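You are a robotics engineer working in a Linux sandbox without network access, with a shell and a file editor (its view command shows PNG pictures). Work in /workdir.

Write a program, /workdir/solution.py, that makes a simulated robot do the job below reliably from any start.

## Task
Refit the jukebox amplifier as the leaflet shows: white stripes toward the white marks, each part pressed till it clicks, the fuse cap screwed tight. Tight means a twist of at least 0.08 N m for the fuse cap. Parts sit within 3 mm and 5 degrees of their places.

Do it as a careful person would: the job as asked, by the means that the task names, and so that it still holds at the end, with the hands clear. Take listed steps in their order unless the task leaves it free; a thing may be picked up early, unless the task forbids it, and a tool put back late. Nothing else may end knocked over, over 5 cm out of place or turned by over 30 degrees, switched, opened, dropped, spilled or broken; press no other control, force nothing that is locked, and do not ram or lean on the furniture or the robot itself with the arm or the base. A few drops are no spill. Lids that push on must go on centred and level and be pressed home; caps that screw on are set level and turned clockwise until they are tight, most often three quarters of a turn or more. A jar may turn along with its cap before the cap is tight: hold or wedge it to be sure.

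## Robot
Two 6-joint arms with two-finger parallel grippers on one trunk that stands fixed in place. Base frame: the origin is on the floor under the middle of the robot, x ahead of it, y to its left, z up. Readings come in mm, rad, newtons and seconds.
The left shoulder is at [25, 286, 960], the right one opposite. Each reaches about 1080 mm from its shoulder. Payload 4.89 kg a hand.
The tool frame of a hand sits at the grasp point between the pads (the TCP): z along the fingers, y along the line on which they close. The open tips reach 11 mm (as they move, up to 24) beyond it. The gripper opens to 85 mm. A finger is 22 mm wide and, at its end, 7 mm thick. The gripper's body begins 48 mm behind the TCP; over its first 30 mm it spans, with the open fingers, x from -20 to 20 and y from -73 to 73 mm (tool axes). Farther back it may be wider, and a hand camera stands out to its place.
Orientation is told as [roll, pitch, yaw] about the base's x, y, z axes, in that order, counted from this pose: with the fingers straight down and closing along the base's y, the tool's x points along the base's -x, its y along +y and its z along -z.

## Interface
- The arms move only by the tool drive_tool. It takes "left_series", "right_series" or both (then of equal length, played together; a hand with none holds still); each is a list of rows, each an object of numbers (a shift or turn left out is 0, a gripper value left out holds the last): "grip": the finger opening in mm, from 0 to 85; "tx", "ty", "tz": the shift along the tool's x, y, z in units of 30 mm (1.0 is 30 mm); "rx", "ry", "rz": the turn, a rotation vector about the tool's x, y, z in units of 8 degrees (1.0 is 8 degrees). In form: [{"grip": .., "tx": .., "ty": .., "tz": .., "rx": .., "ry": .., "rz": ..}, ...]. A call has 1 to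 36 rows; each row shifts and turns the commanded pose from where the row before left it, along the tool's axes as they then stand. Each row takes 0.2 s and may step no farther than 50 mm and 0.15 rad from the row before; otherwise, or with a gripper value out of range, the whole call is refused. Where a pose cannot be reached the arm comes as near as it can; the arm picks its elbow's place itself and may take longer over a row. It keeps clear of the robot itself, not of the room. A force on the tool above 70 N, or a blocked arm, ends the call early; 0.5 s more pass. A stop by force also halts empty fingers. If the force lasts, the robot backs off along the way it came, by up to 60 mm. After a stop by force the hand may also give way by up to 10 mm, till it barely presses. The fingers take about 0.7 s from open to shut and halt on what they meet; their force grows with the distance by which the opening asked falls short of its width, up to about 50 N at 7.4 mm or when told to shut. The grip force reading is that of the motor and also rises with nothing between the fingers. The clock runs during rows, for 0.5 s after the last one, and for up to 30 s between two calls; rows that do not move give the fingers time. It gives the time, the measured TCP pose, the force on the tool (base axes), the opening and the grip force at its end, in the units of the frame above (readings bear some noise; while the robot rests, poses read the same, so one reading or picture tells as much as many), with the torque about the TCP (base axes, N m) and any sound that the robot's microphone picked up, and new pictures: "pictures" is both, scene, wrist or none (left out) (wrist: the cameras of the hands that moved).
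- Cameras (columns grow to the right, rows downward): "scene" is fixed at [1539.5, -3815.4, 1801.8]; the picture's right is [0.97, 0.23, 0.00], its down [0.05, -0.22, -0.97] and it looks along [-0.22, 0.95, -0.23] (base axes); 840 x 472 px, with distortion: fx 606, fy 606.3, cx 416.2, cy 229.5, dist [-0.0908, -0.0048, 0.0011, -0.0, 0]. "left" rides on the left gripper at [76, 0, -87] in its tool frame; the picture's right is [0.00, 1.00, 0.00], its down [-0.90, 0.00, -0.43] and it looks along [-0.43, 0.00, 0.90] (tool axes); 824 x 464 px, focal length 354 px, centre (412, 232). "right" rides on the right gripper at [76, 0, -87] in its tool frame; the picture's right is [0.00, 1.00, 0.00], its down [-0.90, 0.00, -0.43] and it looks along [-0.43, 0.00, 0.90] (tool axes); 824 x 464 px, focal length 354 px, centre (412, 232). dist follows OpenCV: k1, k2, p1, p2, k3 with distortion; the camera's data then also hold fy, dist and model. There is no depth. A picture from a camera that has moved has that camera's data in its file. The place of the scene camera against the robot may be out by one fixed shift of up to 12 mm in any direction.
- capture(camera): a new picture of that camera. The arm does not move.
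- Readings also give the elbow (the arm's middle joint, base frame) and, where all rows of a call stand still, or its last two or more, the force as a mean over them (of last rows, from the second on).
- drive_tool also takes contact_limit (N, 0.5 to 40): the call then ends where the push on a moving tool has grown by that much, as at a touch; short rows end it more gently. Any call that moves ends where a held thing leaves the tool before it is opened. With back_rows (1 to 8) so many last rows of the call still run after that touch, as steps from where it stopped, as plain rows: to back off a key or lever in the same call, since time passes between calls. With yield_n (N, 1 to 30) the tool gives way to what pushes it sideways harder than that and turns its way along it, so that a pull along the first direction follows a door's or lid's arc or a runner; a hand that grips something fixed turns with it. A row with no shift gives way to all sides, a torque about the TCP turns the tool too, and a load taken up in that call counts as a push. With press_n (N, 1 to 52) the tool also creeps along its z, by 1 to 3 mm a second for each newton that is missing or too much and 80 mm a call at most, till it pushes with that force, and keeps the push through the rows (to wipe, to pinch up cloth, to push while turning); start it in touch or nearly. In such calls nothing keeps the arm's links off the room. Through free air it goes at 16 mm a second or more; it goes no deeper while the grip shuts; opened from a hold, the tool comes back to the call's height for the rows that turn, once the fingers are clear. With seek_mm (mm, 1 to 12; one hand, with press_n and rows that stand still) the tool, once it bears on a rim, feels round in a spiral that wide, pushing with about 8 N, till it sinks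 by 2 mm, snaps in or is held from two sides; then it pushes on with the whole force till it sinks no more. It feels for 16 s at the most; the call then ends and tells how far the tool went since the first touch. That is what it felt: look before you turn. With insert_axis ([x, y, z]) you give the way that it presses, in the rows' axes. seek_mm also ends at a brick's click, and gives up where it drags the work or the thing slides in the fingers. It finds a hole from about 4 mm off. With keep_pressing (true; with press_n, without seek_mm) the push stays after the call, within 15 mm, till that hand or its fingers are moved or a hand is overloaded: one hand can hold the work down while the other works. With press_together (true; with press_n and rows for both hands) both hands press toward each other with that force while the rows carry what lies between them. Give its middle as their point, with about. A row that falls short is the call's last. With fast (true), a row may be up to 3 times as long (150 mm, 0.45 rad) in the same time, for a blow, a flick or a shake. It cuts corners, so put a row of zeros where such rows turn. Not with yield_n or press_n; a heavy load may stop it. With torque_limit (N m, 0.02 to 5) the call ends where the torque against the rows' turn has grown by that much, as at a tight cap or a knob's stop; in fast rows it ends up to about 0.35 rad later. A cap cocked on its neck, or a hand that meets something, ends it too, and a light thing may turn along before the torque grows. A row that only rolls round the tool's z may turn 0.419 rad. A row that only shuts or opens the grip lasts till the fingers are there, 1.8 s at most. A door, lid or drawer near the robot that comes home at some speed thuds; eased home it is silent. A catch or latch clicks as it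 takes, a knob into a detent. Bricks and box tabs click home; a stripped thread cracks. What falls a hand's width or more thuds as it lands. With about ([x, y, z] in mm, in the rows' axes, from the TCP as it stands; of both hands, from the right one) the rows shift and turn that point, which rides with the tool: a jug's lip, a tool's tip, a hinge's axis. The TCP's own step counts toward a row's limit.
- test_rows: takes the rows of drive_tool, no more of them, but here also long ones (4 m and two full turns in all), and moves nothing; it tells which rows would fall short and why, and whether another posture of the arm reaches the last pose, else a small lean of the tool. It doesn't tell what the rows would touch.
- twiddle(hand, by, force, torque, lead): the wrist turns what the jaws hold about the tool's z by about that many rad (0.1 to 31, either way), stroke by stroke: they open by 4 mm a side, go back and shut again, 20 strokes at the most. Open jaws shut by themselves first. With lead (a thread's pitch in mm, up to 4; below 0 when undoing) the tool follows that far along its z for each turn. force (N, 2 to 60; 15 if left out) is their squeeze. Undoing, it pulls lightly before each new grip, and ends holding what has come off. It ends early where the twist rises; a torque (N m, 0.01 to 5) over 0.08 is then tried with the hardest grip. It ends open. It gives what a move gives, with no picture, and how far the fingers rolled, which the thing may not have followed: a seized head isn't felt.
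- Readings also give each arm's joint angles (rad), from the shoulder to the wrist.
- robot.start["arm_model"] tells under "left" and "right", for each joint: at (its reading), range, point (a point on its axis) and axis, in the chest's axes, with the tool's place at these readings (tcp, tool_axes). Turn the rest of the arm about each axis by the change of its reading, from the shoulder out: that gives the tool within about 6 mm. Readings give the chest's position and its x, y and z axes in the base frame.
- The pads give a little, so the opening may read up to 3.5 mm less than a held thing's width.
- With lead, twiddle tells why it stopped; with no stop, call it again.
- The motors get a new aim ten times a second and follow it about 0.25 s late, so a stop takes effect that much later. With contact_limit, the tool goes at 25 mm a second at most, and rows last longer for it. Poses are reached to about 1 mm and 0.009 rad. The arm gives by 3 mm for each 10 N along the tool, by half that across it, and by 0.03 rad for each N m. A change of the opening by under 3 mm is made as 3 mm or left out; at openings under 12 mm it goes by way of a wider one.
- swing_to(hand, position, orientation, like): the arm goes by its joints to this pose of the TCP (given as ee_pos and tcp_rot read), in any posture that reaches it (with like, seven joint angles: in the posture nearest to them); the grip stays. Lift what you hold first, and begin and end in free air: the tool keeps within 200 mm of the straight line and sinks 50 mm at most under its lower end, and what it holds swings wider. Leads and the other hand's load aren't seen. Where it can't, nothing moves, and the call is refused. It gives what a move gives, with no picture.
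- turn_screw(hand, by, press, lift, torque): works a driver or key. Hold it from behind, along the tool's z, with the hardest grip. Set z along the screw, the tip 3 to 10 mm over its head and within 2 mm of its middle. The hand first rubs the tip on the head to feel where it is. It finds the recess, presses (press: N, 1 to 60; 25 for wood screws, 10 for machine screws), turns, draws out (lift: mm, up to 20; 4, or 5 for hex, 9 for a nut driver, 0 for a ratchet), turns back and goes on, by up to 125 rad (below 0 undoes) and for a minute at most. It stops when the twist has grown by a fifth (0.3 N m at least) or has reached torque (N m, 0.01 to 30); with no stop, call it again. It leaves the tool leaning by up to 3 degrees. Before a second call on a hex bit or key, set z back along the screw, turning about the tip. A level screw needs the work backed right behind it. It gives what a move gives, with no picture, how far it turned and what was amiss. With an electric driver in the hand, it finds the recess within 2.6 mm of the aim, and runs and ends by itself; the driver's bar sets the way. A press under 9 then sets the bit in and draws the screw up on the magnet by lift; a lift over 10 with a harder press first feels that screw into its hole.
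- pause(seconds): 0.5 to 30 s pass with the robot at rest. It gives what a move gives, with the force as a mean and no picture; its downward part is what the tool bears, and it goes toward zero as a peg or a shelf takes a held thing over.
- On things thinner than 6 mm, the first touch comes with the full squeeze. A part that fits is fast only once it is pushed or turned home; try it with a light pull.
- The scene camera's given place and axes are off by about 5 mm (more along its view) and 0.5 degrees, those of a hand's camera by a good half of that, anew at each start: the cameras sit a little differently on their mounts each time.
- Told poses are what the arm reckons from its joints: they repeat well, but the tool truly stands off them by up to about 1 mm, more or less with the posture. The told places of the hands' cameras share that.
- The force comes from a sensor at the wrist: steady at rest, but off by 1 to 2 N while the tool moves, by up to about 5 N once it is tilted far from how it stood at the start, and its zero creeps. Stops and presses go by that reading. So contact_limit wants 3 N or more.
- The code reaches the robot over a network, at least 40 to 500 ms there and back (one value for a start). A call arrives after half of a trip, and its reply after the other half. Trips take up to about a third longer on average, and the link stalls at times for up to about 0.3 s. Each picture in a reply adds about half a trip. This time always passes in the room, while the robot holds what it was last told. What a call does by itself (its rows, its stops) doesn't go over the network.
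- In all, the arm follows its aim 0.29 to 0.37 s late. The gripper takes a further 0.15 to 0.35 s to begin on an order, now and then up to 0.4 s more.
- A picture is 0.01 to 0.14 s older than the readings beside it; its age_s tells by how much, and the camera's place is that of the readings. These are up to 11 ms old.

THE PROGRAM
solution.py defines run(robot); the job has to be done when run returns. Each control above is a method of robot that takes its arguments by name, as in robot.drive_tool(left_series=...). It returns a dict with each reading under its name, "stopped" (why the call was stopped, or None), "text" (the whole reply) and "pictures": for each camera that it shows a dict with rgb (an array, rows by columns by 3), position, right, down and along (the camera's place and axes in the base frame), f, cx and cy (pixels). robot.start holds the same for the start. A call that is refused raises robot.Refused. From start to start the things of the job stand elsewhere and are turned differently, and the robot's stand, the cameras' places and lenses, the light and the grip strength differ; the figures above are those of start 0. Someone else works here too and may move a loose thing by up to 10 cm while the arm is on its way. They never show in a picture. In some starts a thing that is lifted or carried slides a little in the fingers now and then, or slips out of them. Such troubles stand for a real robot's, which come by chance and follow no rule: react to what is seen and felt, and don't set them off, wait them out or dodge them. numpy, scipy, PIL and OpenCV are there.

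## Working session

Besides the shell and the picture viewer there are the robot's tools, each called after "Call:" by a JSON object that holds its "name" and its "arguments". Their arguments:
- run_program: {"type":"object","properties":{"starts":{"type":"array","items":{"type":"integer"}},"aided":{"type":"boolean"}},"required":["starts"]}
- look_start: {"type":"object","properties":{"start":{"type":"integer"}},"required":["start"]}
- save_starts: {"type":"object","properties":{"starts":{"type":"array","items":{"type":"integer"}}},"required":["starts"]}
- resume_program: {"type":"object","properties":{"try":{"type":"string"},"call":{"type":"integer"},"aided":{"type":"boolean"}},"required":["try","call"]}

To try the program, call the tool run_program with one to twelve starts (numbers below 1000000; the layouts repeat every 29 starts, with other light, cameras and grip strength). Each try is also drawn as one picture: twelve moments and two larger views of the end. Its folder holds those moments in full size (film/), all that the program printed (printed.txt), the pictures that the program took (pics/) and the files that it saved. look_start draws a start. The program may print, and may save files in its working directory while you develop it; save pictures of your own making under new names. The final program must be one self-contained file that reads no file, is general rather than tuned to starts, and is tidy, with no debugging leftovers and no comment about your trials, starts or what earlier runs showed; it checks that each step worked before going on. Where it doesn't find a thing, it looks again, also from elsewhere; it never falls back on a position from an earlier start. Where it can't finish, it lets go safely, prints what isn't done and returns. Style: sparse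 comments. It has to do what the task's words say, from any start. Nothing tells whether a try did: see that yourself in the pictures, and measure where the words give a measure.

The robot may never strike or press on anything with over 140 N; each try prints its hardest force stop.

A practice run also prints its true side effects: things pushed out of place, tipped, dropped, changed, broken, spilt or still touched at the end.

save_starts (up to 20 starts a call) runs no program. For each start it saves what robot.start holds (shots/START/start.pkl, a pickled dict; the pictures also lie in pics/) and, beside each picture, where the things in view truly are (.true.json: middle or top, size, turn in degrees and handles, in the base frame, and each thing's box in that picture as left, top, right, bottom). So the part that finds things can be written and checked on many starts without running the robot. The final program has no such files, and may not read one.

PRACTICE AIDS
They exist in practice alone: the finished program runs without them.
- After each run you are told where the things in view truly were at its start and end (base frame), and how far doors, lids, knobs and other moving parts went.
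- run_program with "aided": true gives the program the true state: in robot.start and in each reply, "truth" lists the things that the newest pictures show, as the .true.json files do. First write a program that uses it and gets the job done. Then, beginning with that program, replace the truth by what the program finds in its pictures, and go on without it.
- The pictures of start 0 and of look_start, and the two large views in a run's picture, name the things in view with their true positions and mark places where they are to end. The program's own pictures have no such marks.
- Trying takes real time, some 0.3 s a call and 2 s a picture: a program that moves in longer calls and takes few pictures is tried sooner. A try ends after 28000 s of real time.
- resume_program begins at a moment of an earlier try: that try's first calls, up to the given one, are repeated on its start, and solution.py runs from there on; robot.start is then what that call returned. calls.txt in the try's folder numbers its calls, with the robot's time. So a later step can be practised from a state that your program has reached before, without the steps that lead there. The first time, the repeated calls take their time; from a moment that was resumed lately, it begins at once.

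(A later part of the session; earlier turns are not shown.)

```bash
cd /workdir && cat src/a_geometry.py src/e_motion.py
```

```text
"""Refits the jukebox amplifier with both arms, seeing through the hand cameras."""
import itertools
from dataclasses import dataclass
from functools import cache, cached_property

import cv2
import numpy as np
from scipy import ndimage
from scipy.optimize import least_squares
from scipy.sparse.csgraph import dijkstra
from scipy.spatial.transform import Rotation

# ---------------------------------------------------------------- geometry (mm, rad)

UP = np.array([0.0, 0.0, 1.0])
DEG = np.pi / 180
inv, norm = np.linalg.inv, np.linalg.norm


def unit(v):
    v = np.asarray(v, float)
    return v / np.maximum(norm(v, axis=-1, keepdims=True), 1e-12)


def frame(position=(0, 0, 0), axes=np.eye(3)):
    position, axes = np.asarray(position, float), np.asarray(axes)
    pose = np.zeros(np.broadcast_shapes(position.shape[:-1], axes.shape[:-2]) + (4, 4))
    pose[..., :3, :3], pose[..., :3, 3], pose[..., 3, 3] = axes, position, 1
    return pose


def vector(x, y, z):
    return np.stack(np.broadcast_arrays(x, y, z), -1).astype(float)


def shift(x=0, y=0, z=0):
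    return frame(vector(x, y, z))


def turn(x=0, y=0, z=0):
    v = vector(x, y, z)
    return frame(axes=Rotation.from_rotvec(v.reshape(-1, 3)).as_matrix().reshape(v.shape + (3,)))


def nudge(six):
    return shift(*six[:3]) @ turn(*six[3:])


def apply(pose, points):
    moved = np.asarray(points) @ np.swapaxes(pose[..., :3, :3], -1, -2)
    return moved + (pose[..., None, :3, 3] if pose.ndim > 2 else pose[:3, 3])


def angle_of(pose):
    return np.arccos(np.clip((np.trace(pose[..., :3, :3], axis1=-2, axis2=-1) - 1) / 2, -1, 1))


def wrap(angle):
    return (angle + np.pi) % (2 * np.pi) - np.pi


def combos(*axes):
    """Every combination of the given values, one array an axis."""
    return [a.ravel() for a in np.meshgrid(*axes, indexing='ij')]


def circle(n):
    return np.arange(n) * 2 * np.pi / n - np.pi


def between(a, b, step):
    rv = Rotation.from_matrix((inv(a) @ b)[:3, :3]).as_rotvec()
    n = int(np.ceil(max(norm(b[:3, 3] - a[:3, 3]) / step, norm(rv) / 0.12, 1)))
    t = np.arange(1, n + 1)[:, None] / n
    return frame(a[:3, 3] + (b[:3, 3] - a[:3, 3]) * t, (a @ turn(*(rv * t).T))[:, :3, :3])


class Failed(Exception):
    """A step did not work."""


# ---------------------------------------------------------------- the arms

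DOWN = turn(y=np.pi)
EYE = frame((76, 0, -87), unit([[0, 1, 0], [-0.9026, 0, -0.4305], [-0.4305, 0, 0.9026]]).T)
UPPER_ARM, FOREARM, SIDE, WRIST, HAND = 425, 392, 134, 100, 242
LINK_RADII = np.repeat([56, 80], [13, 8])   # of the spheres along the wrist and forearm, and the upper arm
JOINTS_LOW = np.array([-2.9, -1.2, 0.16, -1.05, 0.35, -3.0])
JOINTS_HIGH = np.array([2.9, 1.85, 2.7, 4.6, 2.79, 3.0])
FINGER_END = np.array([(x, y, z) for x in (-11, 0, 11) for y, z in ((0, 0), (4, 0), (7.5, -3.5))])


def tip(opening):
    """How far the fingertips reach beyond the TCP."""
    return np.sqrt(57.15 ** 2 - (opening / 2 - 5.3) ** 2) - 32.4


@cache
def hand_balls(opening):
    """Spheres (x, y, z, radius) that cover a hand, in its tool frame."""
    t, h = tip(opening), opening / 2

    def row(a, b, radius, n):
        return [(*p, radius) for p in np.linspace(a, b, n)]

    finger = [(x, h + y, t + z, 0) for x, y, z in FINGER_END]
    for x in (-7.3, 0, 7.3):
        finger += row((x, h + 3.75, t - 3.75), (x, h + 3.75, t - 31), 3.75, 5)
    for x in (-6.5, 6.5):
        finger += row((x, h + 7.6, t - 39), (x, h + 16, t - 45), 8, 2)
        finger += row((x, h + 25.6, t - 51), (x, 55 + h / 5, t - 88 - h / 4), 8, 5)
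    for x in (-11.5, 11.5):
        finger += row((x, h + 7.6, t - 45), (x, 13, -77), 8.5, 5)
    finger += [(0, 44, -80, 13)]
    body = row((0, -18, -88), (0, 18, -88), 24, 3) + row((0, 0, -112), (0, 0, -190), 40, 4)
    body += row((84, -8, -100), (84, 8, -100), 22, 2) + row((45, 0, -128), (68, 0, -116), 12, 2)
    body += [(-52, 0, z, 20) for z in (-92, -112)]
    return np.array(finger + [(x, -y, z, r) for x, y, z, r in finger] + [(*p, r + 3) for *p, r in body])


class Chain:
    """Kinematics of one arm with its elbow up."""

    def __init__(self, side, base):
        self.side, self.base = side, np.asarray(base, float)

    def forward(self, q):
        """The tool poses, and spheres along the wrist and the links."""
        s, a = self.side, [q[..., i, None] for i in range(6)]
        out = np.cos(a[0]) * [1, 0, 0] - s * np.sin(a[0]) * [0, 1, 0]
        across = -s * np.cross(UP, out)

        def ray(angle):
            return np.sin(angle) * out + np.cos(angle) * UP

        elbow = self.base + UPPER_ARM * ray(a[1])
        wrist = elbow + FOREARM * ray(a[1] + a[2])
        pitch = a[1] + a[2] - a[3] + np.pi / 2
        w = ray(pitch)
        z = np.sin(a[4]) * ray(pitch + np.pi / 2) + np.cos(a[4]) * across
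        x = -np.cos(a[5]) * w + s * np.sin(a[5]) * np.cross(z, w)
        bend = wrist + SIDE * across
        knuckle = bend + WRIST * w
        links = [elbow + (wrist - elbow) * t for t in np.linspace(0, 1, 7)]
        links += [wrist + 65 * across, bend, bend - 25 * w, bend + 50 * w, knuckle, knuckle - 25 * z]
        links += [self.base + (elbow - self.base) * t + 138 * across for t in np.linspace(0, 1, 6)]
        links += [self.base + 0 * across, self.base - 90 * UP + 0 * across]
        links = np.stack(links, -2)
        tool = frame(knuckle + HAND * z, np.stack([x, np.cross(z, x), z], -1))
        return tool, np.concatenate([links, 0 * links[..., :1] + LINK_RADII[:, None]], -1)

    def joints(self, tool):
        """The joint angles for tool poses, NaN where these are out of reach."""
        s, x, z = self.side, tool[..., :3, 0], tool[..., :3, 2]
        p = tool[..., :3, 3] - HAND * z - self.base
        with np.errstate(invalid='ignore', divide='ignore'):
            swing = np.arctan2(p[..., 1], p[..., 0]) + s * np.arcsin(SIDE / norm(p[..., :2], axis=-1))
            out = vector(np.cos(swing), np.sin(swing), 0)
            lean = np.arccos(-s * (z * np.cross(UP, out)).sum(-1))
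            pitch = wrap(np.arctan2(-z[..., 2], (z * out).sum(-1)) - np.pi / 2) + np.pi / 2
            w = np.sin(pitch)[..., None] * out + np.cos(pitch)[..., None] * UP
            roll = np.arctan2(s * (x * np.cross(z, w)).sum(-1), -(x * w).sum(-1))
            far, high = (p * out).sum(-1) - WRIST * np.sin(pitch), p[..., 2] - WRIST * np.cos(pitch)
            elbow = np.arccos((far ** 2 + high ** 2 - UPPER_ARM ** 2 - FOREARM ** 2) / (2 * UPPER_ARM * FOREARM))
            lift = np.arctan2(far, high) - np.arctan2(FOREARM * np.sin(elbow), UPPER_ARM + FOREARM * np.cos(elbow))
            q = np.stack([-s * swing, lift, elbow, lift + elbow - pitch + np.pi / 2, lean, roll], -1)
            return np.where(((q > JOINTS_LOW) & (q < JOINTS_HIGH)).all(-1, keepdims=True), q, np.nan)


# ---------------------------------------------------------------- moving

MARGIN = 12
TRUNK = [Solid(shift(-40, 0, 750), (170, 250, 750)), Solid(shift(0, 0, 900), (150, 510, 120))]


class Arm:
    def __init__(self, name, start):
        self.name = name
        side = 1 if name == 'left' else -1
        self.chain = Chain(side, np.add(start['chest position'], start['arm_model'][name]['point'][0]))
        self.mount, self.cast = np.zeros(6), colour_cast(start['pictures'][name]['rgb'])
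        self.load, self.held_width, self.slid = None, 0, False
        self.read(start)
        self.aim = self.measured
        self.rest = self.chain.joints(shift(400, side * 560, USUAL_TABLE + 380) @ DOWN)

    def read(self, reply):
        def value(key):
            return np.asarray(reply[f'{self.name}_{key}'], float)

        self.measured = frame(value('ee_pos'), Rotation.from_euler('xyz', value('tcp_rot')).as_matrix()) @ DOWN
        self.q = np.delete(value('joint angles'), 2)
        self.opening, self.force = float(value('width')), value('force')

    def balls(self, q, opening=None, loaded=True):
        tool, links = self.chain.forward(q)
        own = hand_balls(min(round(self.opening if opening is None else opening), 85))
        if self.load and loaded:
            own = np.vstack([own, self.load.balls()])
        return np.concatenate([placed(tool, own), links], -2)

    def roll_left(self, q):
        """How far the wrist can still roll about the tool's z."""
        return JOINTS_HIGH[5] + self.chain.side * q[..., 5]

    def reaches(self, paths):
        """Joint angles along paths (n, k, 4, 4), and which paths the arm can follow."""
        q = self.chain.joints(paths)
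        return q, np.isfinite(q).all((1, 2)) & (np.abs(np.diff(q, axis=1)) < 0.7).all((1, 2))


class Mover:
    """Plans and makes moves that keep clear of the scene."""

    def __init__(self, robot):
        self.robot, self.scene = robot, Scene()
        self.arms = [Arm(name, robot.start) for name in ('left', 'right')]
        self.random = np.random.default_rng(0)
        self.clicks = 0     # less those that were heard to pop out again

    def other(self, arm):
        return self.arms[arm is self.arms[0]]

    def gaps(self, balls, ignore=(), squeeze=0, floor=0):
        """How far spheres are from all but the arms; loose things shrink by squeeze, and the table sinks by floor."""
        but_upper_arm = balls - [0, 0, 0, 1000] * (balls[..., 3:] == LINK_RADII[-1])
        return np.min([gap_to_solids(balls, self.scene.furniture()), gap_to_solids(but_upper_arm, TRUNK),
                       (balls[..., 2] - balls[..., 3]).min(-1) - self.scene.table + floor,
                       self.scene.loose_gaps(balls, ignore) + squeeze], axis=0)

    def room(self, arm, balls, *options, **more):
        """The same for an arm's spheres, counting the other arm as parked."""
        other = self.other(arm)
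        parked = other.balls(other.rest, 85, loaded=False)
        return np.minimum(self.gaps(balls, *options, **more), gap_to_balls(balls, parked[parked[:, 3] > 20]) - 8)

    def gaps_on_way(self, arm, q, opening=None):
        balls, other = arm.balls(q, opening), self.other(arm)
        return np.minimum(self.gaps(balls), gap_to_balls(balls, other.balls(other.q)))

    def sweep(self, arm, a, b):
        """Joint angles from a to b, in steps that a row can take."""
        t = np.linspace(0, 1, 41)
        poses = arm.chain.forward(a + (b - a) * t[:, None])[0]
        steps = inv(poses[:-1]) @ poses[1:]
        length = np.r_[0, np.cumsum(np.maximum(norm(steps[:, :3, 3], axis=1) / 42, angle_of(steps) / 0.13) + 1e-6)]
        t = np.interp(np.linspace(0, length[-1], int(length[-1]) + 2), length, t)
        return a + (b - a) * t[1:, None]

    def route(self, arm, goal):
        """Joint waypoints to the goal, or None."""
        start = arm.q
        ends = self.gaps_on_way(arm, np.array([start, goal]))
        places = arm.chain.forward(np.array([start, goal]))[0]
        if not ends[1] > -1:
            return None

        def clear(a, b):
            q = np.linspace(a, b, 3 * len(self.sweep(arm, a, b)) + 1)
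            away = norm(arm.chain.forward(q)[0][:, None, :3, 3] - places[:, :3, 3], axis=-1)
            return (self.gaps_on_way(arm, q) >= np.minimum(MARGIN, (ends - 1 + 0.1 * away).min(1))).all()

        if clear(start, goal):
            return [goal]
        lifts = [shift(z=z) @ shift(*-back * unit((p[:3, 3] - arm.chain.base) * [1, 1, 0])) @ p
                 for p in places for z, back in ((60, 0), (130, 30), (220, 100), (300, 200))]
        nodes = [q for q in arm.chain.joints(np.array(lifts)) if np.isfinite(q[0])]
        for spread in (0.0, 0.3, 0.6, 0.9, 0.4):
            mix = self.random.random((14, 1))
            extra = start * mix + goal * (1 - mix) + spread * self.random.normal(size=(14, 6))
            extra[:, 1] -= self.random.uniform(0.1, 0.6, 14)
            nodes += list(np.clip(extra, JOINTS_LOW, JOINTS_HIGH))
            nodes = [q for q, gap in zip(nodes, self.gaps_on_way(arm, np.array(nodes))) if gap > MARGIN]
            path = shortest_path([start, goal] + nodes, clear)
            if path:
                return path
        return None

    def take(self, reply):
        for arm in self.arms:
            arm.read(reply)
        heard = str(reply.get('heard'))
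        self.clicks += heard.count('snap') + heard.count('click') - heard.count('pop')
        return reply

    def drive(self, arm, rows, **options):
        """Plays rows, and tells whether they ran to their end."""
        for k in range(0, len(rows), 36):
            try:
                reply = self.robot.drive_tool(**{arm.name + '_series': rows[k:k + 36]}, **options)
            except self.robot.Refused as refusal:
                arm.aim = arm.measured
                raise Failed(refusal) from refusal
            stopped = self.take(reply)['stopped']
            if stopped:
                arm.aim = arm.measured
                break
        for holder in self.arms:
            if holder.load and holder.opening < max(holder.held_width - 5, 2):
                holder.load = None
                raise Failed('the part slipped out')
        return not stopped

    def follow(self, arm, poses, **options):
        steps = inv(np.concatenate([arm.aim[None], poses[:-1]])) @ poses
        turns = Rotation.from_matrix(steps[:, :3, :3]).as_rotvec() / (8 * DEG)
        rows = [dict(zip(('tx', 'ty', 'tz', 'rx', 'ry', 'rz'), map(float, [*step[:3, 3] / 30, *rv])))
                for step, rv in zip(steps, turns)]
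        arm.aim = poses[-1]
        return self.drive(arm, rows, **options)

    def straight(self, arm, pose, step=20, **options):
        return self.follow(arm, np.concatenate([between(arm.aim, pose, step), [pose]]), **options)

    def go(self, arm, pose):
        """Moves through free air, making room first if the other arm is in the way and holds nothing."""
        goal, other = arm.chain.joints(pose), self.other(arm)
        for aside in ([], [other], [arm, other]):
            for parker in aside:
                if parker is arm or not parker.load:
                    self.park(parker)
            if self.move(arm, goal):
                return
        raise Failed(f'no clear way for the {arm.name} arm')

    def move(self, arm, goal):
        """Moves to joint angles; tells whether there was a way."""
        way, pose = self.route(arm, goal), arm.chain.forward(goal)[0]
        if not way:
            return False
        legs = [self.sweep(arm, a, b) for a, b in zip([arm.q] + way, way)]
        self.settle(arm)
        done = self.follow(arm, arm.chain.forward(np.vstack([np.vstack([leg, leg[-1]]) for leg in legs]))[0])
        if self.settle(arm) or not done:
            if norm(arm.measured[:3, 3] - pose[:3, 3]) > 15:
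                raise Failed(f'the {arm.name} arm was held up')
            self.straight(arm, pose)
        return True

    def settle(self, arm):
        """In free air the hand is where it was sent: mends the reckoning of that, and tells whether it had to."""
        for _ in range(2):
            if norm(arm.measured[:3, 3] - arm.aim[:3, 3]) < 1.8 and angle_of(inv(arm.aim) @ arm.measured) < 0.02:
                return False
            self.drive(arm, [{}] * 2)
        arm.aim = arm.measured
        return True

    def park(self, arm):
        return norm(arm.q - arm.rest) < 0.1 or self.move(arm, arm.rest)

    def grip(self, arm, opening):
        self.drive(arm, [{'grip': float(np.clip(opening, 0, 85))}])

    def ready(self, arm, opening):
        """Sets the opening of an empty hand, parking it first if its fingers would touch anything."""
        if abs(min(opening, 85) - arm.opening) > 1.5:
            if min(self.gaps_on_way(arm, arm.q, width) for width in np.linspace(arm.opening, opening, 6)) < 3:
                self.go(arm, arm.chain.forward(arm.rest)[0])
            self.grip(arm, opening)

    def picture(self, arm):
        return self.view(arm, self.robot.capture(camera=arm.name)['pictures'][arm.name])

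    def view(self, arm, picture):
        return View(picture, arm, self.arms)


def shortest_path(nodes, clear):
    """The way from the first node to the second, testing only those legs that a shortest way uses."""
    nodes = np.array(nodes)
    cost = norm((nodes[:, None] - nodes) * [3, 3, 2, 1, 1, 0.5], axis=-1) + 0.5
    cost[0, 1] = cost[1, 0] = np.inf
    tested = set()
    while True:
        before = dijkstra(cost, indices=0, return_predecessors=True)[1]
        path = [1]
        while path[0] > 0:
            path.insert(0, before[path[0]])
        if path[0] < 0:
            return None
        for a, b in zip(path, path[1:]):
            if (a, b) not in tested and not clear(nodes[a], nodes[b]):
                cost[a, b] = cost[b, a] = np.inf
                break
            tested.add((a, b))
        else:
            return list(nodes[path[1:]])
```

```bash
cd /workdir && cat src/f_plans.py
```

```text
# ---------------------------------------------------------------- planning grasps and poses

BACK_OFF = 55   # from where a hand comes straight at a part
LIFT = 35
FIRST_TURN = 4.2    # of the fuse cap, which starts it on its thread
PLAY = 16       # by how much the fingers open beyond a part's width


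@dataclass
class Grasps:
    """Ways to hold a part."""
    pose: np.ndarray    # of the tool, in the part's frame
    width: np.ndarray
    cost: np.ndarray

    def __len__(self):
        return len(self.cost)

    def __getitem__(self, index):
        return Grasps(self.pose[index], self.width[index], self.cost[index])

    def __add__(self, other):
        return Grasps(*(np.concatenate(pair) for pair in zip(vars(self).values(), vars(other).values())))

    def rolled(self, angles, costs=0):
        i, k = combos(np.arange(len(self)), np.arange(len(angles)))
        return Grasps(turn(z=angles)[k] @ self.pose[i], self.width[i], self.cost[i] + (costs + 0 * angles)[k])

    def hands(self, play, back=0, place=np.eye(4)):
        """The spheres of the hands round a part at a place, opened by play and drawn back."""
        own = np.array([hand_balls(min(round(width + play), 85)) for width in self.width])
        return np.concatenate([apply(place @ self.pose @ shift(z=-back), own[..., :3]), own[..., 3:]], -1)


@cache
def grasps(kind, end, pitches):
    """Grasps from a part's +x side. At pitch 0 the hand comes from the given end; keeping to that end costs least."""
    pitch, s, dip = (a[:, None] for a in combos(np.radians(pitches), np.arange(-12, kind.length + 13), (2, 4, 7, 11)))
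    slant = pitch if end == 'top' else np.pi - pitch
    sin, cos, z = np.sin(slant), np.cos(slant), np.arange(0.25, kind.length, 0.5)
    beyond = (dip - 11 * np.abs(cos)) / np.maximum(sin, 0.01)
    behind = (z - s) * cos + beyond
    on_pad = np.minimum(11 - np.abs((z - s) * sin), np.minimum(behind, 37 - behind))
    width = 2 * (kind.radius(z) * (on_pad > -1.5)).max(1, keepdims=True)
    contact = ((on_pad > 0) & (2 * kind.radius(z) > np.maximum(width - 0.6, 1.4 * kind.girth))).sum(1) / 2
    pitch, s, dip, slant, beyond, width = (a[:, 0] for a in (pitch, s, dip, slant, beyond, width))
    pose = shift(z=s) @ turn(y=np.pi + slant) @ shift(z=beyond - tip(width))

    corners = apply(pose, vector(np.array([-11, 11]), 0, tip(width)[:, None]))[..., 2] - kind.split
    spare = corners.min(1) if end == 'top' else -corners.max(1)
    cost = np.maximum(12 - contact, 0) / 6 + 0.7 * np.maximum(min(kind.length / 5, 10) - contact, 0)
    cost += np.interp(dip, (2, 4, 11), (1.6, 0.6, 0)) + np.abs(spare - 1.5) / 20 + np.clip(1 - spare, 0, 8) / 2
    cost += np.interp(pitch / DEG, (0, 16, 45, 70, 90, 135), (0, 3, 0.2, 0, 0.2, 4))
    found = Grasps(pose, width, cost)[(contact >= 3.5) & (np.abs(beyond) < 16)]
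    found = found[gap_to_balls(found.hands(0)[:, -14:], kind.balls()) > 2]
    return found + Grasps(found.pose @ turn(z=np.pi), found.width, found.cost)


def top_grasps(kind):
    sets = [grasps(kind, 'top', (pitch,)) for pitch in (0, 8, 16)]
    best = [found[found.cost < found.cost.min() + 0.8] for found in sets]
    return best[0][:len(best[0]) // 2] + best[1] + best[2]


def end_to_end(kind):
    """Grasps of a short part by its two ends, from its +x side."""
    lean, aside, dip, roll = combos(np.arange(-45, 46, 9) * DEG, np.arange(-8, 9, 2), (0, 2, 4, 8), (0, np.pi))
    pose = (shift(y=aside, z=kind.length / 2) @ turn(z=lean) @ turn(y=-np.pi / 2) @ turn(z=np.pi / 2 + roll)
            @ shift(z=dip - tip(min(kind.length, 85))))
    found = Grasps(pose, 0 * lean + kind.length, 8 + np.abs(aside) / 6 + np.abs(lean) - np.minimum(dip, 4) / 3)
    return found[found.width < 72]


def fingertips(tools, opening):
    """The corners of the fingers' ends."""
    opening = np.minimum(opening, 85)[..., None]
    corners = FINGER_END + vector(0, opening / 2, tip(opening))
    return apply(tools, np.concatenate([corners, corners * [1, -1, 1]], -2))


def lowest_tip(tools, opening):
    return fingertips(tools, opening)[..., 2].min(-1)


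def cheapest(costs, test, limit=3000):
    """Yields the indices that pass a test, the cheapest first."""
    order = np.argsort(costs, kind='stable')[:min(np.isfinite(costs).sum(), limit)]
    for k in range(0, len(order), 50):
        yield from order[k:k + 50][test(order[k:k + 50])]


def strain(q):
    """A cost for postures near the arm's limits, and for those that reach round to the other arm's side."""
    limits = (np.maximum(0.4 - np.minimum(q - JOINTS_LOW, JOINTS_HIGH - q), 0) * [2, 2, 1, 2, 2, 1]).sum(-1)
    return limits + 8 * np.maximum(q[..., 0] - 0.3, 0) * np.maximum(q[..., 4] - 1.6, 0)


class Planner(Mover):
    """Chooses where to look from, and how and where to hold things."""

    def travel(self, arm, q):
        return 0.1 * norm((q - arm.q) * [2, 2, 2, 1, 1, 0.5], axis=-1) + strain(q)

    def lookout(self, arm, target, along, distance, roll):
        """The cost and the tool pose of the view that comes nearest to the one asked."""
        tilt, azimuth, rolls, far = combos(np.arange(1, 62, 10) * DEG, circle(12), circle(16), (1, 1.15, 1.4))
        ray = vector(np.sin(tilt) * np.cos(azimuth), np.sin(tilt) * np.sin(azimuth), -np.cos(tilt))
        poses = aimed(target, ray, distance * far, rolls)
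        q = arm.chain.joints(poses)
        cost = 3 * norm(ray - unit(along), axis=1) + 2 * (far - 1) + self.travel(arm, q)
        if roll is not None:
            cost += np.abs(wrap(rolls - roll))

        def good(i):
            seen = self.scene.grid is None or self.scene.in_sight((poses[i] @ EYE)[:, :3, 3], target)
            return seen & (self.room(arm, arm.balls(q[i], 85)) > 20)

        return next(((cost[i], poses[i]) for i in cheapest(cost, good)), (np.inf, None))

    def seating_paths(self, arm, seat, tools):
        """Joint angles over a seat and at it, and whether the arm gets there."""
        return arm.reaches(shift(z=np.array([seat.mouth - seat.z + 15, 0, -12])) @ tools[:, None])

    def seatable(self, arm, seat, any_roll=True):
        """The grasps from which an arm can fit a part."""
        base, rolls = top_grasps(seat.kind), circle(24)
        if seat.kind is FUSE_CAP:
            base = base[base.pose[:, 2, 2] < -0.999]
        found, home = base.rolled(rolls), self.scene.chassis @ seat.pose()
        q, good = self.seating_paths(arm, seat, home @ found.pose)
        good &= (q[:, 0, 2] > JOINTS_LOW[2] + 0.1) & (np.abs(q[:, 0, 5]) < JOINTS_HIGH[5] - 0.2)
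        if good.any():
            links = arm.chain.forward(q[good, 1])[1]
            good[good] = self.room(arm, np.concatenate([found[good].hands(8, 0, home), links], 1)) > 1.4
        return base[good.reshape(len(base), -1).any(1)].rolled(rolls) if any_roll else found[good]

    def seating(self, arm, seat):
        """The tool pose that has the arm's load at home, or None."""
        yaws = circle(72)[[36]] if arm.load.stripe_seen else circle(72)
        tools = self.scene.chassis @ seat.pose() @ turn(z=yaws) @ inv(arm.load.pose)
        q, good = self.seating_paths(arm, seat, tools)
        good &= tools[:, 2, 2] < -np.cos((4 if seat.kind is FUSE_CAP else 22) * DEG)
        if not good.any():
            return None
        gaps = self.room(arm, arm.balls(q[good, 1], arm.held_width + 8, loaded=False))
        cost = self.travel(arm, q[good, 0]) - np.minimum(gaps, 12) / 8
        if seat.kind is FUSE_CAP:
            cost += 3 * np.maximum(FIRST_TURN + 0.3 - arm.roll_left(q[good, 0]), 0)
        return tools[good][np.argmin(cost + 100 * (gaps < -0.5))] if gaps.max() > -0.5 else None

    def plan_pick(self, part, seatable):
        """The cost, the arm, the grasp and the fingers' play for picking up a part, or None."""
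        options = []
        for arm in self.arms:
            if part.upright:
                found = seatable[arm] + top_grasps(part.kind).rolled(circle(24), 4)
            else:
                end = 'foot' if len(seatable[self.other(arm)]) else 'top'
                up = np.arctan2(part.pose[2, 1], part.pose[2, 0])
                leans = np.arange(-40, 41, 5) * DEG if part.lies else circle(18)
                found = grasps(part.kind, end, (45, 60, 75, 90, 105, 120, 135))
                found = found.rolled(up + leans, 2 * np.abs(leans) * part.lies)
                found.cost += 0.4 * ((found.pose[:, 2, 0] > 0) == (end == 'top'))
                found += end_to_end(part.kind).rolled(np.array([up]))
                found.cost += 2 * (end == 'top')
            options += [(cost, arm, *rest) for cost, *rest in self.picks(arm, part, found)]
        return min(options, key=lambda option: option[0], default=None)

    def picks(self, arm, part, found):
        """Yields the best of some grasps for wide fingers, for narrow ones, and for ones that nudge loose things."""
        found = found[lowest_tip(part.pose @ found.pose, found.width) > self.scene.table + 0.4]
        tools = (part.pose @ found.pose)[:, None]
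        way_in = tools @ shift(z=np.array([-BACK_OFF, -15, 0]))
        q, good = arm.reaches(np.concatenate([way_in, shift(z=LIFT) @ tools], 1))
        if not good.any():
            return
        found, q = found[good], q[good, :3]
        costs = found.cost + self.travel(arm, q[:, 0])
        wary = 1.5 * sum(norm(place - part.centre) < 0.5 * part.kind.length + 25 for place in self.scene.bumps)
        for play, margin, squeeze, extra in ((PLAY, 2, 0, 0), (8, 1.5, 0, 1), (5, 1, 0, 2), (5, 1, 3.5, 4)):
            margin += wary

            def clear(i):
                hands = np.stack([found[i].hands(play, back, part.pose) for back in (BACK_OFF, 15, 0)], 1)
                balls = np.concatenate([hands, arm.chain.forward(q[i])[1]], 2)
                return (self.room(arm, balls, [part], squeeze, margin) > margin).all(1)

            free = np.ones(len(found), bool)
            for back in range(0, 40, 3):
                if free.any():
                    tips = fingertips(part.pose @ found.pose[free] @ shift(z=-back), found.width[free] + play)
                    free[free] = self.gaps(np.pad(tips, ((0, 0), (0, 0), (0, 1))), [part], squeeze, margin) > margin
            for i in itertools.islice(cheapest(np.where(free, costs, np.inf), clear), 1):
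                yield costs[i] + extra, found[i], play
                if costs[i] < costs.min() + 1:
                    return

    def plan_drag(self, part):
        """The arm, the pose of its shut fingertips on a lying part, and pulls along and across it that give it room."""
        scene, kind, balls = self.scene, part.kind, part.balls()
        along = unit(part.pose[:3, 2] * [1, 1, 0])
        axes = np.column_stack([along, np.cross(UP, along), UP])
        place = frame(part.centre + kind.radius(kind.length / 2) * UP, axes)
        ahead, across = combos((-60, -40, -20, 0, 20, 40, 60), (-16, 0, 16))
        pulls = np.stack([np.outer(ahead, along), np.outer(across, place[:3, 1])], 1)
        moves = np.array([[0, 0], [0.5, 0], [1, 0], [1, 0.5]]) @ pulls
        free = (scene.bare | scene.covered(part.solids(), 8)) & ~scene.covered(scene.furniture(), 0)
        room = sample(scene.distance_from(~free), scene.grid.cells(balls[:, :3] + moves[:, :, None])) - balls[:, 3]
        far = np.min([norm((part.centre + moves[:, -1] - arm.chain.base)[:, :2], axis=1) for arm in self.arms], axis=0)
        cost = np.maximum(far - 880, 0) / 8 - np.minimum(room[:, -1], 25).mean(1) + 100 * ~pulls.any((1, 2))
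        cost += 3 * np.maximum(np.minimum(room[0, 0].min(), 0) - room.min((1, 2)), 0)
        cost += self.random.normal(size=len(cost))

        leans, pitches = np.arange(-40, 41, 10) * DEG, np.arange(-45, 46, 15) * DEG
        lean, pitch, yaw, aside = combos(leans, pitches, circle(4), (0, -2, 2))
        tools = turn(x=lean) @ turn(y=pitch) @ turn(z=yaw) @ DOWN
        tips = fingertips(tools, np.zeros(1))
        low = tips[..., 2:] < tips[..., 2:].min(1, keepdims=True) + 0.5
        flat = (lean == 0) & (pitch == 0)
        tools = place @ shift(y=aside * flat) @ frame(-(tips * low).sum(1) / low.sum(1)) @ tools
        for pull in pulls[np.argsort(cost)[:5]]:
            way = frame([LIFT * UP, 0 * UP, pull[0] / 2, pull[0], pull.sum(0), pull.sum(0) + LIFT * UP])
            for arm in self.arms:
                q, good = arm.reaches(way @ tools[:, None])
                tilt = np.where(good, np.abs(lean) + np.abs(pitch) + np.abs(aside) / 10, np.inf)
                for i in cheapest(tilt, lambda i: (self.room(arm, arm.balls(q[i], 0), [part]) > 1).all(1)):
                    return arm, tools[i], pull
        raise Failed('the part cannot be reached')

    def spots(self, count, low, high):
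        """Random poses over the table, and costs that favour those low over its bare middle."""
        scene = self.scene
        inland = scene.distance_from(~scene.top)
        rows, columns = np.nonzero(inland > 30)
        k = self.random.integers(len(rows), size=count)
        cell, height = (rows[k], columns[k]), self.random.uniform(low, high, count)
        cost = height / 100 + np.maximum(200 - inland[cell], 0) / 50 + 1.0 * scene.covered(scene.furniture(), 30)[cell]
        axes = Rotation.from_quat(self.random.normal(size=(count, 4))).as_matrix()
        return frame(scene.grid.point(*cell) + height[:, None] * UP, axes), cost

    def room_between(self, giver, wanted):
        """The least gap between the hands while the other one takes the giver's load by each grasp."""
        held = Grasps(inv(giver.load.pose)[None], np.array([giver.held_width]), np.zeros(1))
        pairs = [(wanted.hands(*way), held.hands(0)[0]) for way in ((PLAY, 15), (PLAY, 0), (0, 0))]
        pairs += [(wanted.hands(0), held.hands(10, back)[0]) for back in (0, 15)]
        return np.min([gap_to_balls(*pair) for pair in pairs], axis=0)

    def plan_hand_over(self, giver, wanted):
        """The giver's tool pose and the grasp by which the other hand takes its load, or None."""
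        taker, held = self.other(giver), inv(giver.load.pose)
        crosswise = 0.3 * np.abs(wanted.pose[:, :3, 1] @ held[:3, 1])
        roomy = cheapest(wanted.cost + crosswise, lambda i: self.room_between(giver, wanted[i]) > 2)
        roomy = list(itertools.islice(roomy, 60))
        if not roomy:
            return None
        roomy = wanted[np.array(roomy)]
        roomy.cost -= np.minimum(self.room_between(giver, roomy), 8) / 8
        poses, cost = self.spots(40000, 50, 320)
        poses = poses @ shift(z=-giver.load.kind.length / 2)
        grasp = roomy[self.random.integers(len(roomy), size=len(cost))]
        keep = np.maximum((poses @ held)[:, 2, 2], (poses @ grasp.pose)[:, 2, 2]) < 0.2
        poses, grasp, cost = poses[keep], grasp[keep], cost[keep]
        way = shift(z=np.array([0, -BACK_OFF]))
        qg, good_giver = giver.reaches((poses @ held)[:, None] @ way)
        qt, good_taker = taker.reaches((poses @ grasp.pose)[:, None] @ way)
        cost += grasp.cost + self.travel(giver, qg[:, 0]) + strain(qt[:, 0])
        cost[~(good_giver & good_taker)] = np.inf

        def clear(i):
            a, b = giver.balls(qg[i]), taker.balls(qt[i], roomy.width.max() + PLAY)
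            apart = np.minimum(*(gap_to_balls(one[..., -len(LINK_RADII):, :], two) for one, two in ((a, b), (b, a))))
            return (np.min([self.room(giver, a), self.gaps(b), apart], axis=0) > 18).all(1)

        return next(((poses[i] @ held, grasp[i]) for i in cheapest(cost, clear)), None)

    def plan_showing(self, holder):
        """Poses for the holder and for the other hand, whose camera sees the load as the holder rolls it."""
        viewer = self.other(holder)
        poses, cost = self.spots(4000, 120, 330)
        q = holder.chain.joints(poses)
        q[:, 5] = 0 * q[:, 5] + holder.q[5]
        spun = np.repeat(q[:, None], 10, 1)
        spun[..., 5] = circle(10)
        cost = np.where(poses[:, 2, 2] < 0.1, cost + 3 * self.travel(holder, q), np.inf)
        azimuth, rise, roll = combos(circle(12), (5 * DEG, 20 * DEG), circle(12))
        awkward = []
        for i in itertools.islice(cheapest(cost, lambda i: (self.room(holder, holder.balls(spun[i])) > 15).all(1)), 30):
            tool, swept = holder.chain.forward(q[i])[0], holder.balls(spun[i]).reshape(-1, 4)
            ray = -vector(np.cos(azimuth) * np.cos(rise), np.sin(azimuth) * np.cos(rise), np.sin(rise)) @ tool[:3, :3].T
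            target = apply(tool @ holder.load.pose, [0, 0, 0.4 * holder.load.kind.length])
            views = aimed(target, ray, 155, roll)
            qv = viewer.chain.joints(views)

            def clear(k):
                balls = viewer.balls(qv[k], 85)
                return np.minimum(self.gaps(balls), gap_to_balls(balls, swept)) > 14

            costs = np.where(ray[:, 2] < -0.5, ray[:, 2] + self.travel(viewer, qv), np.inf)
            for k in itertools.islice(cheapest(costs, clear), 1):
                if strain(qv[k]) < 1.5:
                    return tool, views[k]
                awkward.append((cost[i] + costs[k], tool, views[k]))
        if not awkward:
            raise Failed('no place to look the part over')
        return min(awkward, key=lambda option: option[0])[1:]

    def plan_put_down(self, arm):
        """The tool pose that rests the load on bare table, in both arms' reach if it can be."""
        scene, load = self.scene, arm.load
        poses, cost = self.spots(30000, 0, 0)
        room = sample(scene.distance_from(~scene.bare), scene.grid.cells(poses[:, :3, 3])) - load.kind.length / 2
        far = np.max([norm((poses[:, :3, 3] - a.chain.base)[:, :2], axis=1) for a in self.arms], axis=0)
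        yaw, roll = self.random.uniform(-np.pi, np.pi, (2, len(cost)))
        off = self.random.choice([0, 0, 0, 0, -1, 1], len(cost)) * self.random.uniform(0, 1.2, len(cost))
        pitch = off + (0 if load.kind.flat else np.pi / 2)
        poses = frame(poses[:, :3, 3]) @ turn(z=yaw) @ turn(y=pitch) @ turn(z=roll) @ shift(z=-load.kind.length / 2)
        z, r = np.transpose(load.kind.profile)
        lowest = (poses[:, 2, 3, None] + z * np.cos(pitch)[:, None] - r * np.abs(np.sin(pitch))[:, None]).min(1)
        tools = shift(z=scene.table - lowest) @ poses @ inv(load.pose)
        drop = np.maximum(scene.table + 1 - lowest_tip(tools, np.array([arm.held_width])), 0)
        tools = shift(z=drop) @ tools
        q, good = arm.reaches(np.stack([shift(z=LIFT) @ tools, tools, tools @ shift(z=-BACK_OFF)], 1))
        cost += np.maximum(far - 800, 0) / 50 + np.maximum(50 - room, 0) / 20
        cost += 8 * np.abs(off) + drop / 2 + 2 * tools[:, 2, 2]
        cost = np.where(good & (room > 5) & (tools[:, 2, 2] < -0.6), cost + self.travel(arm, q[:, 0]), np.inf)

        def clear(i):
            return (self.room(arm, arm.balls(q[i], arm.held_width + 12, loaded=False), floor=2) > 2).all(1)

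        return next((tools[i] for i in cheapest(cost, clear)), None)
```

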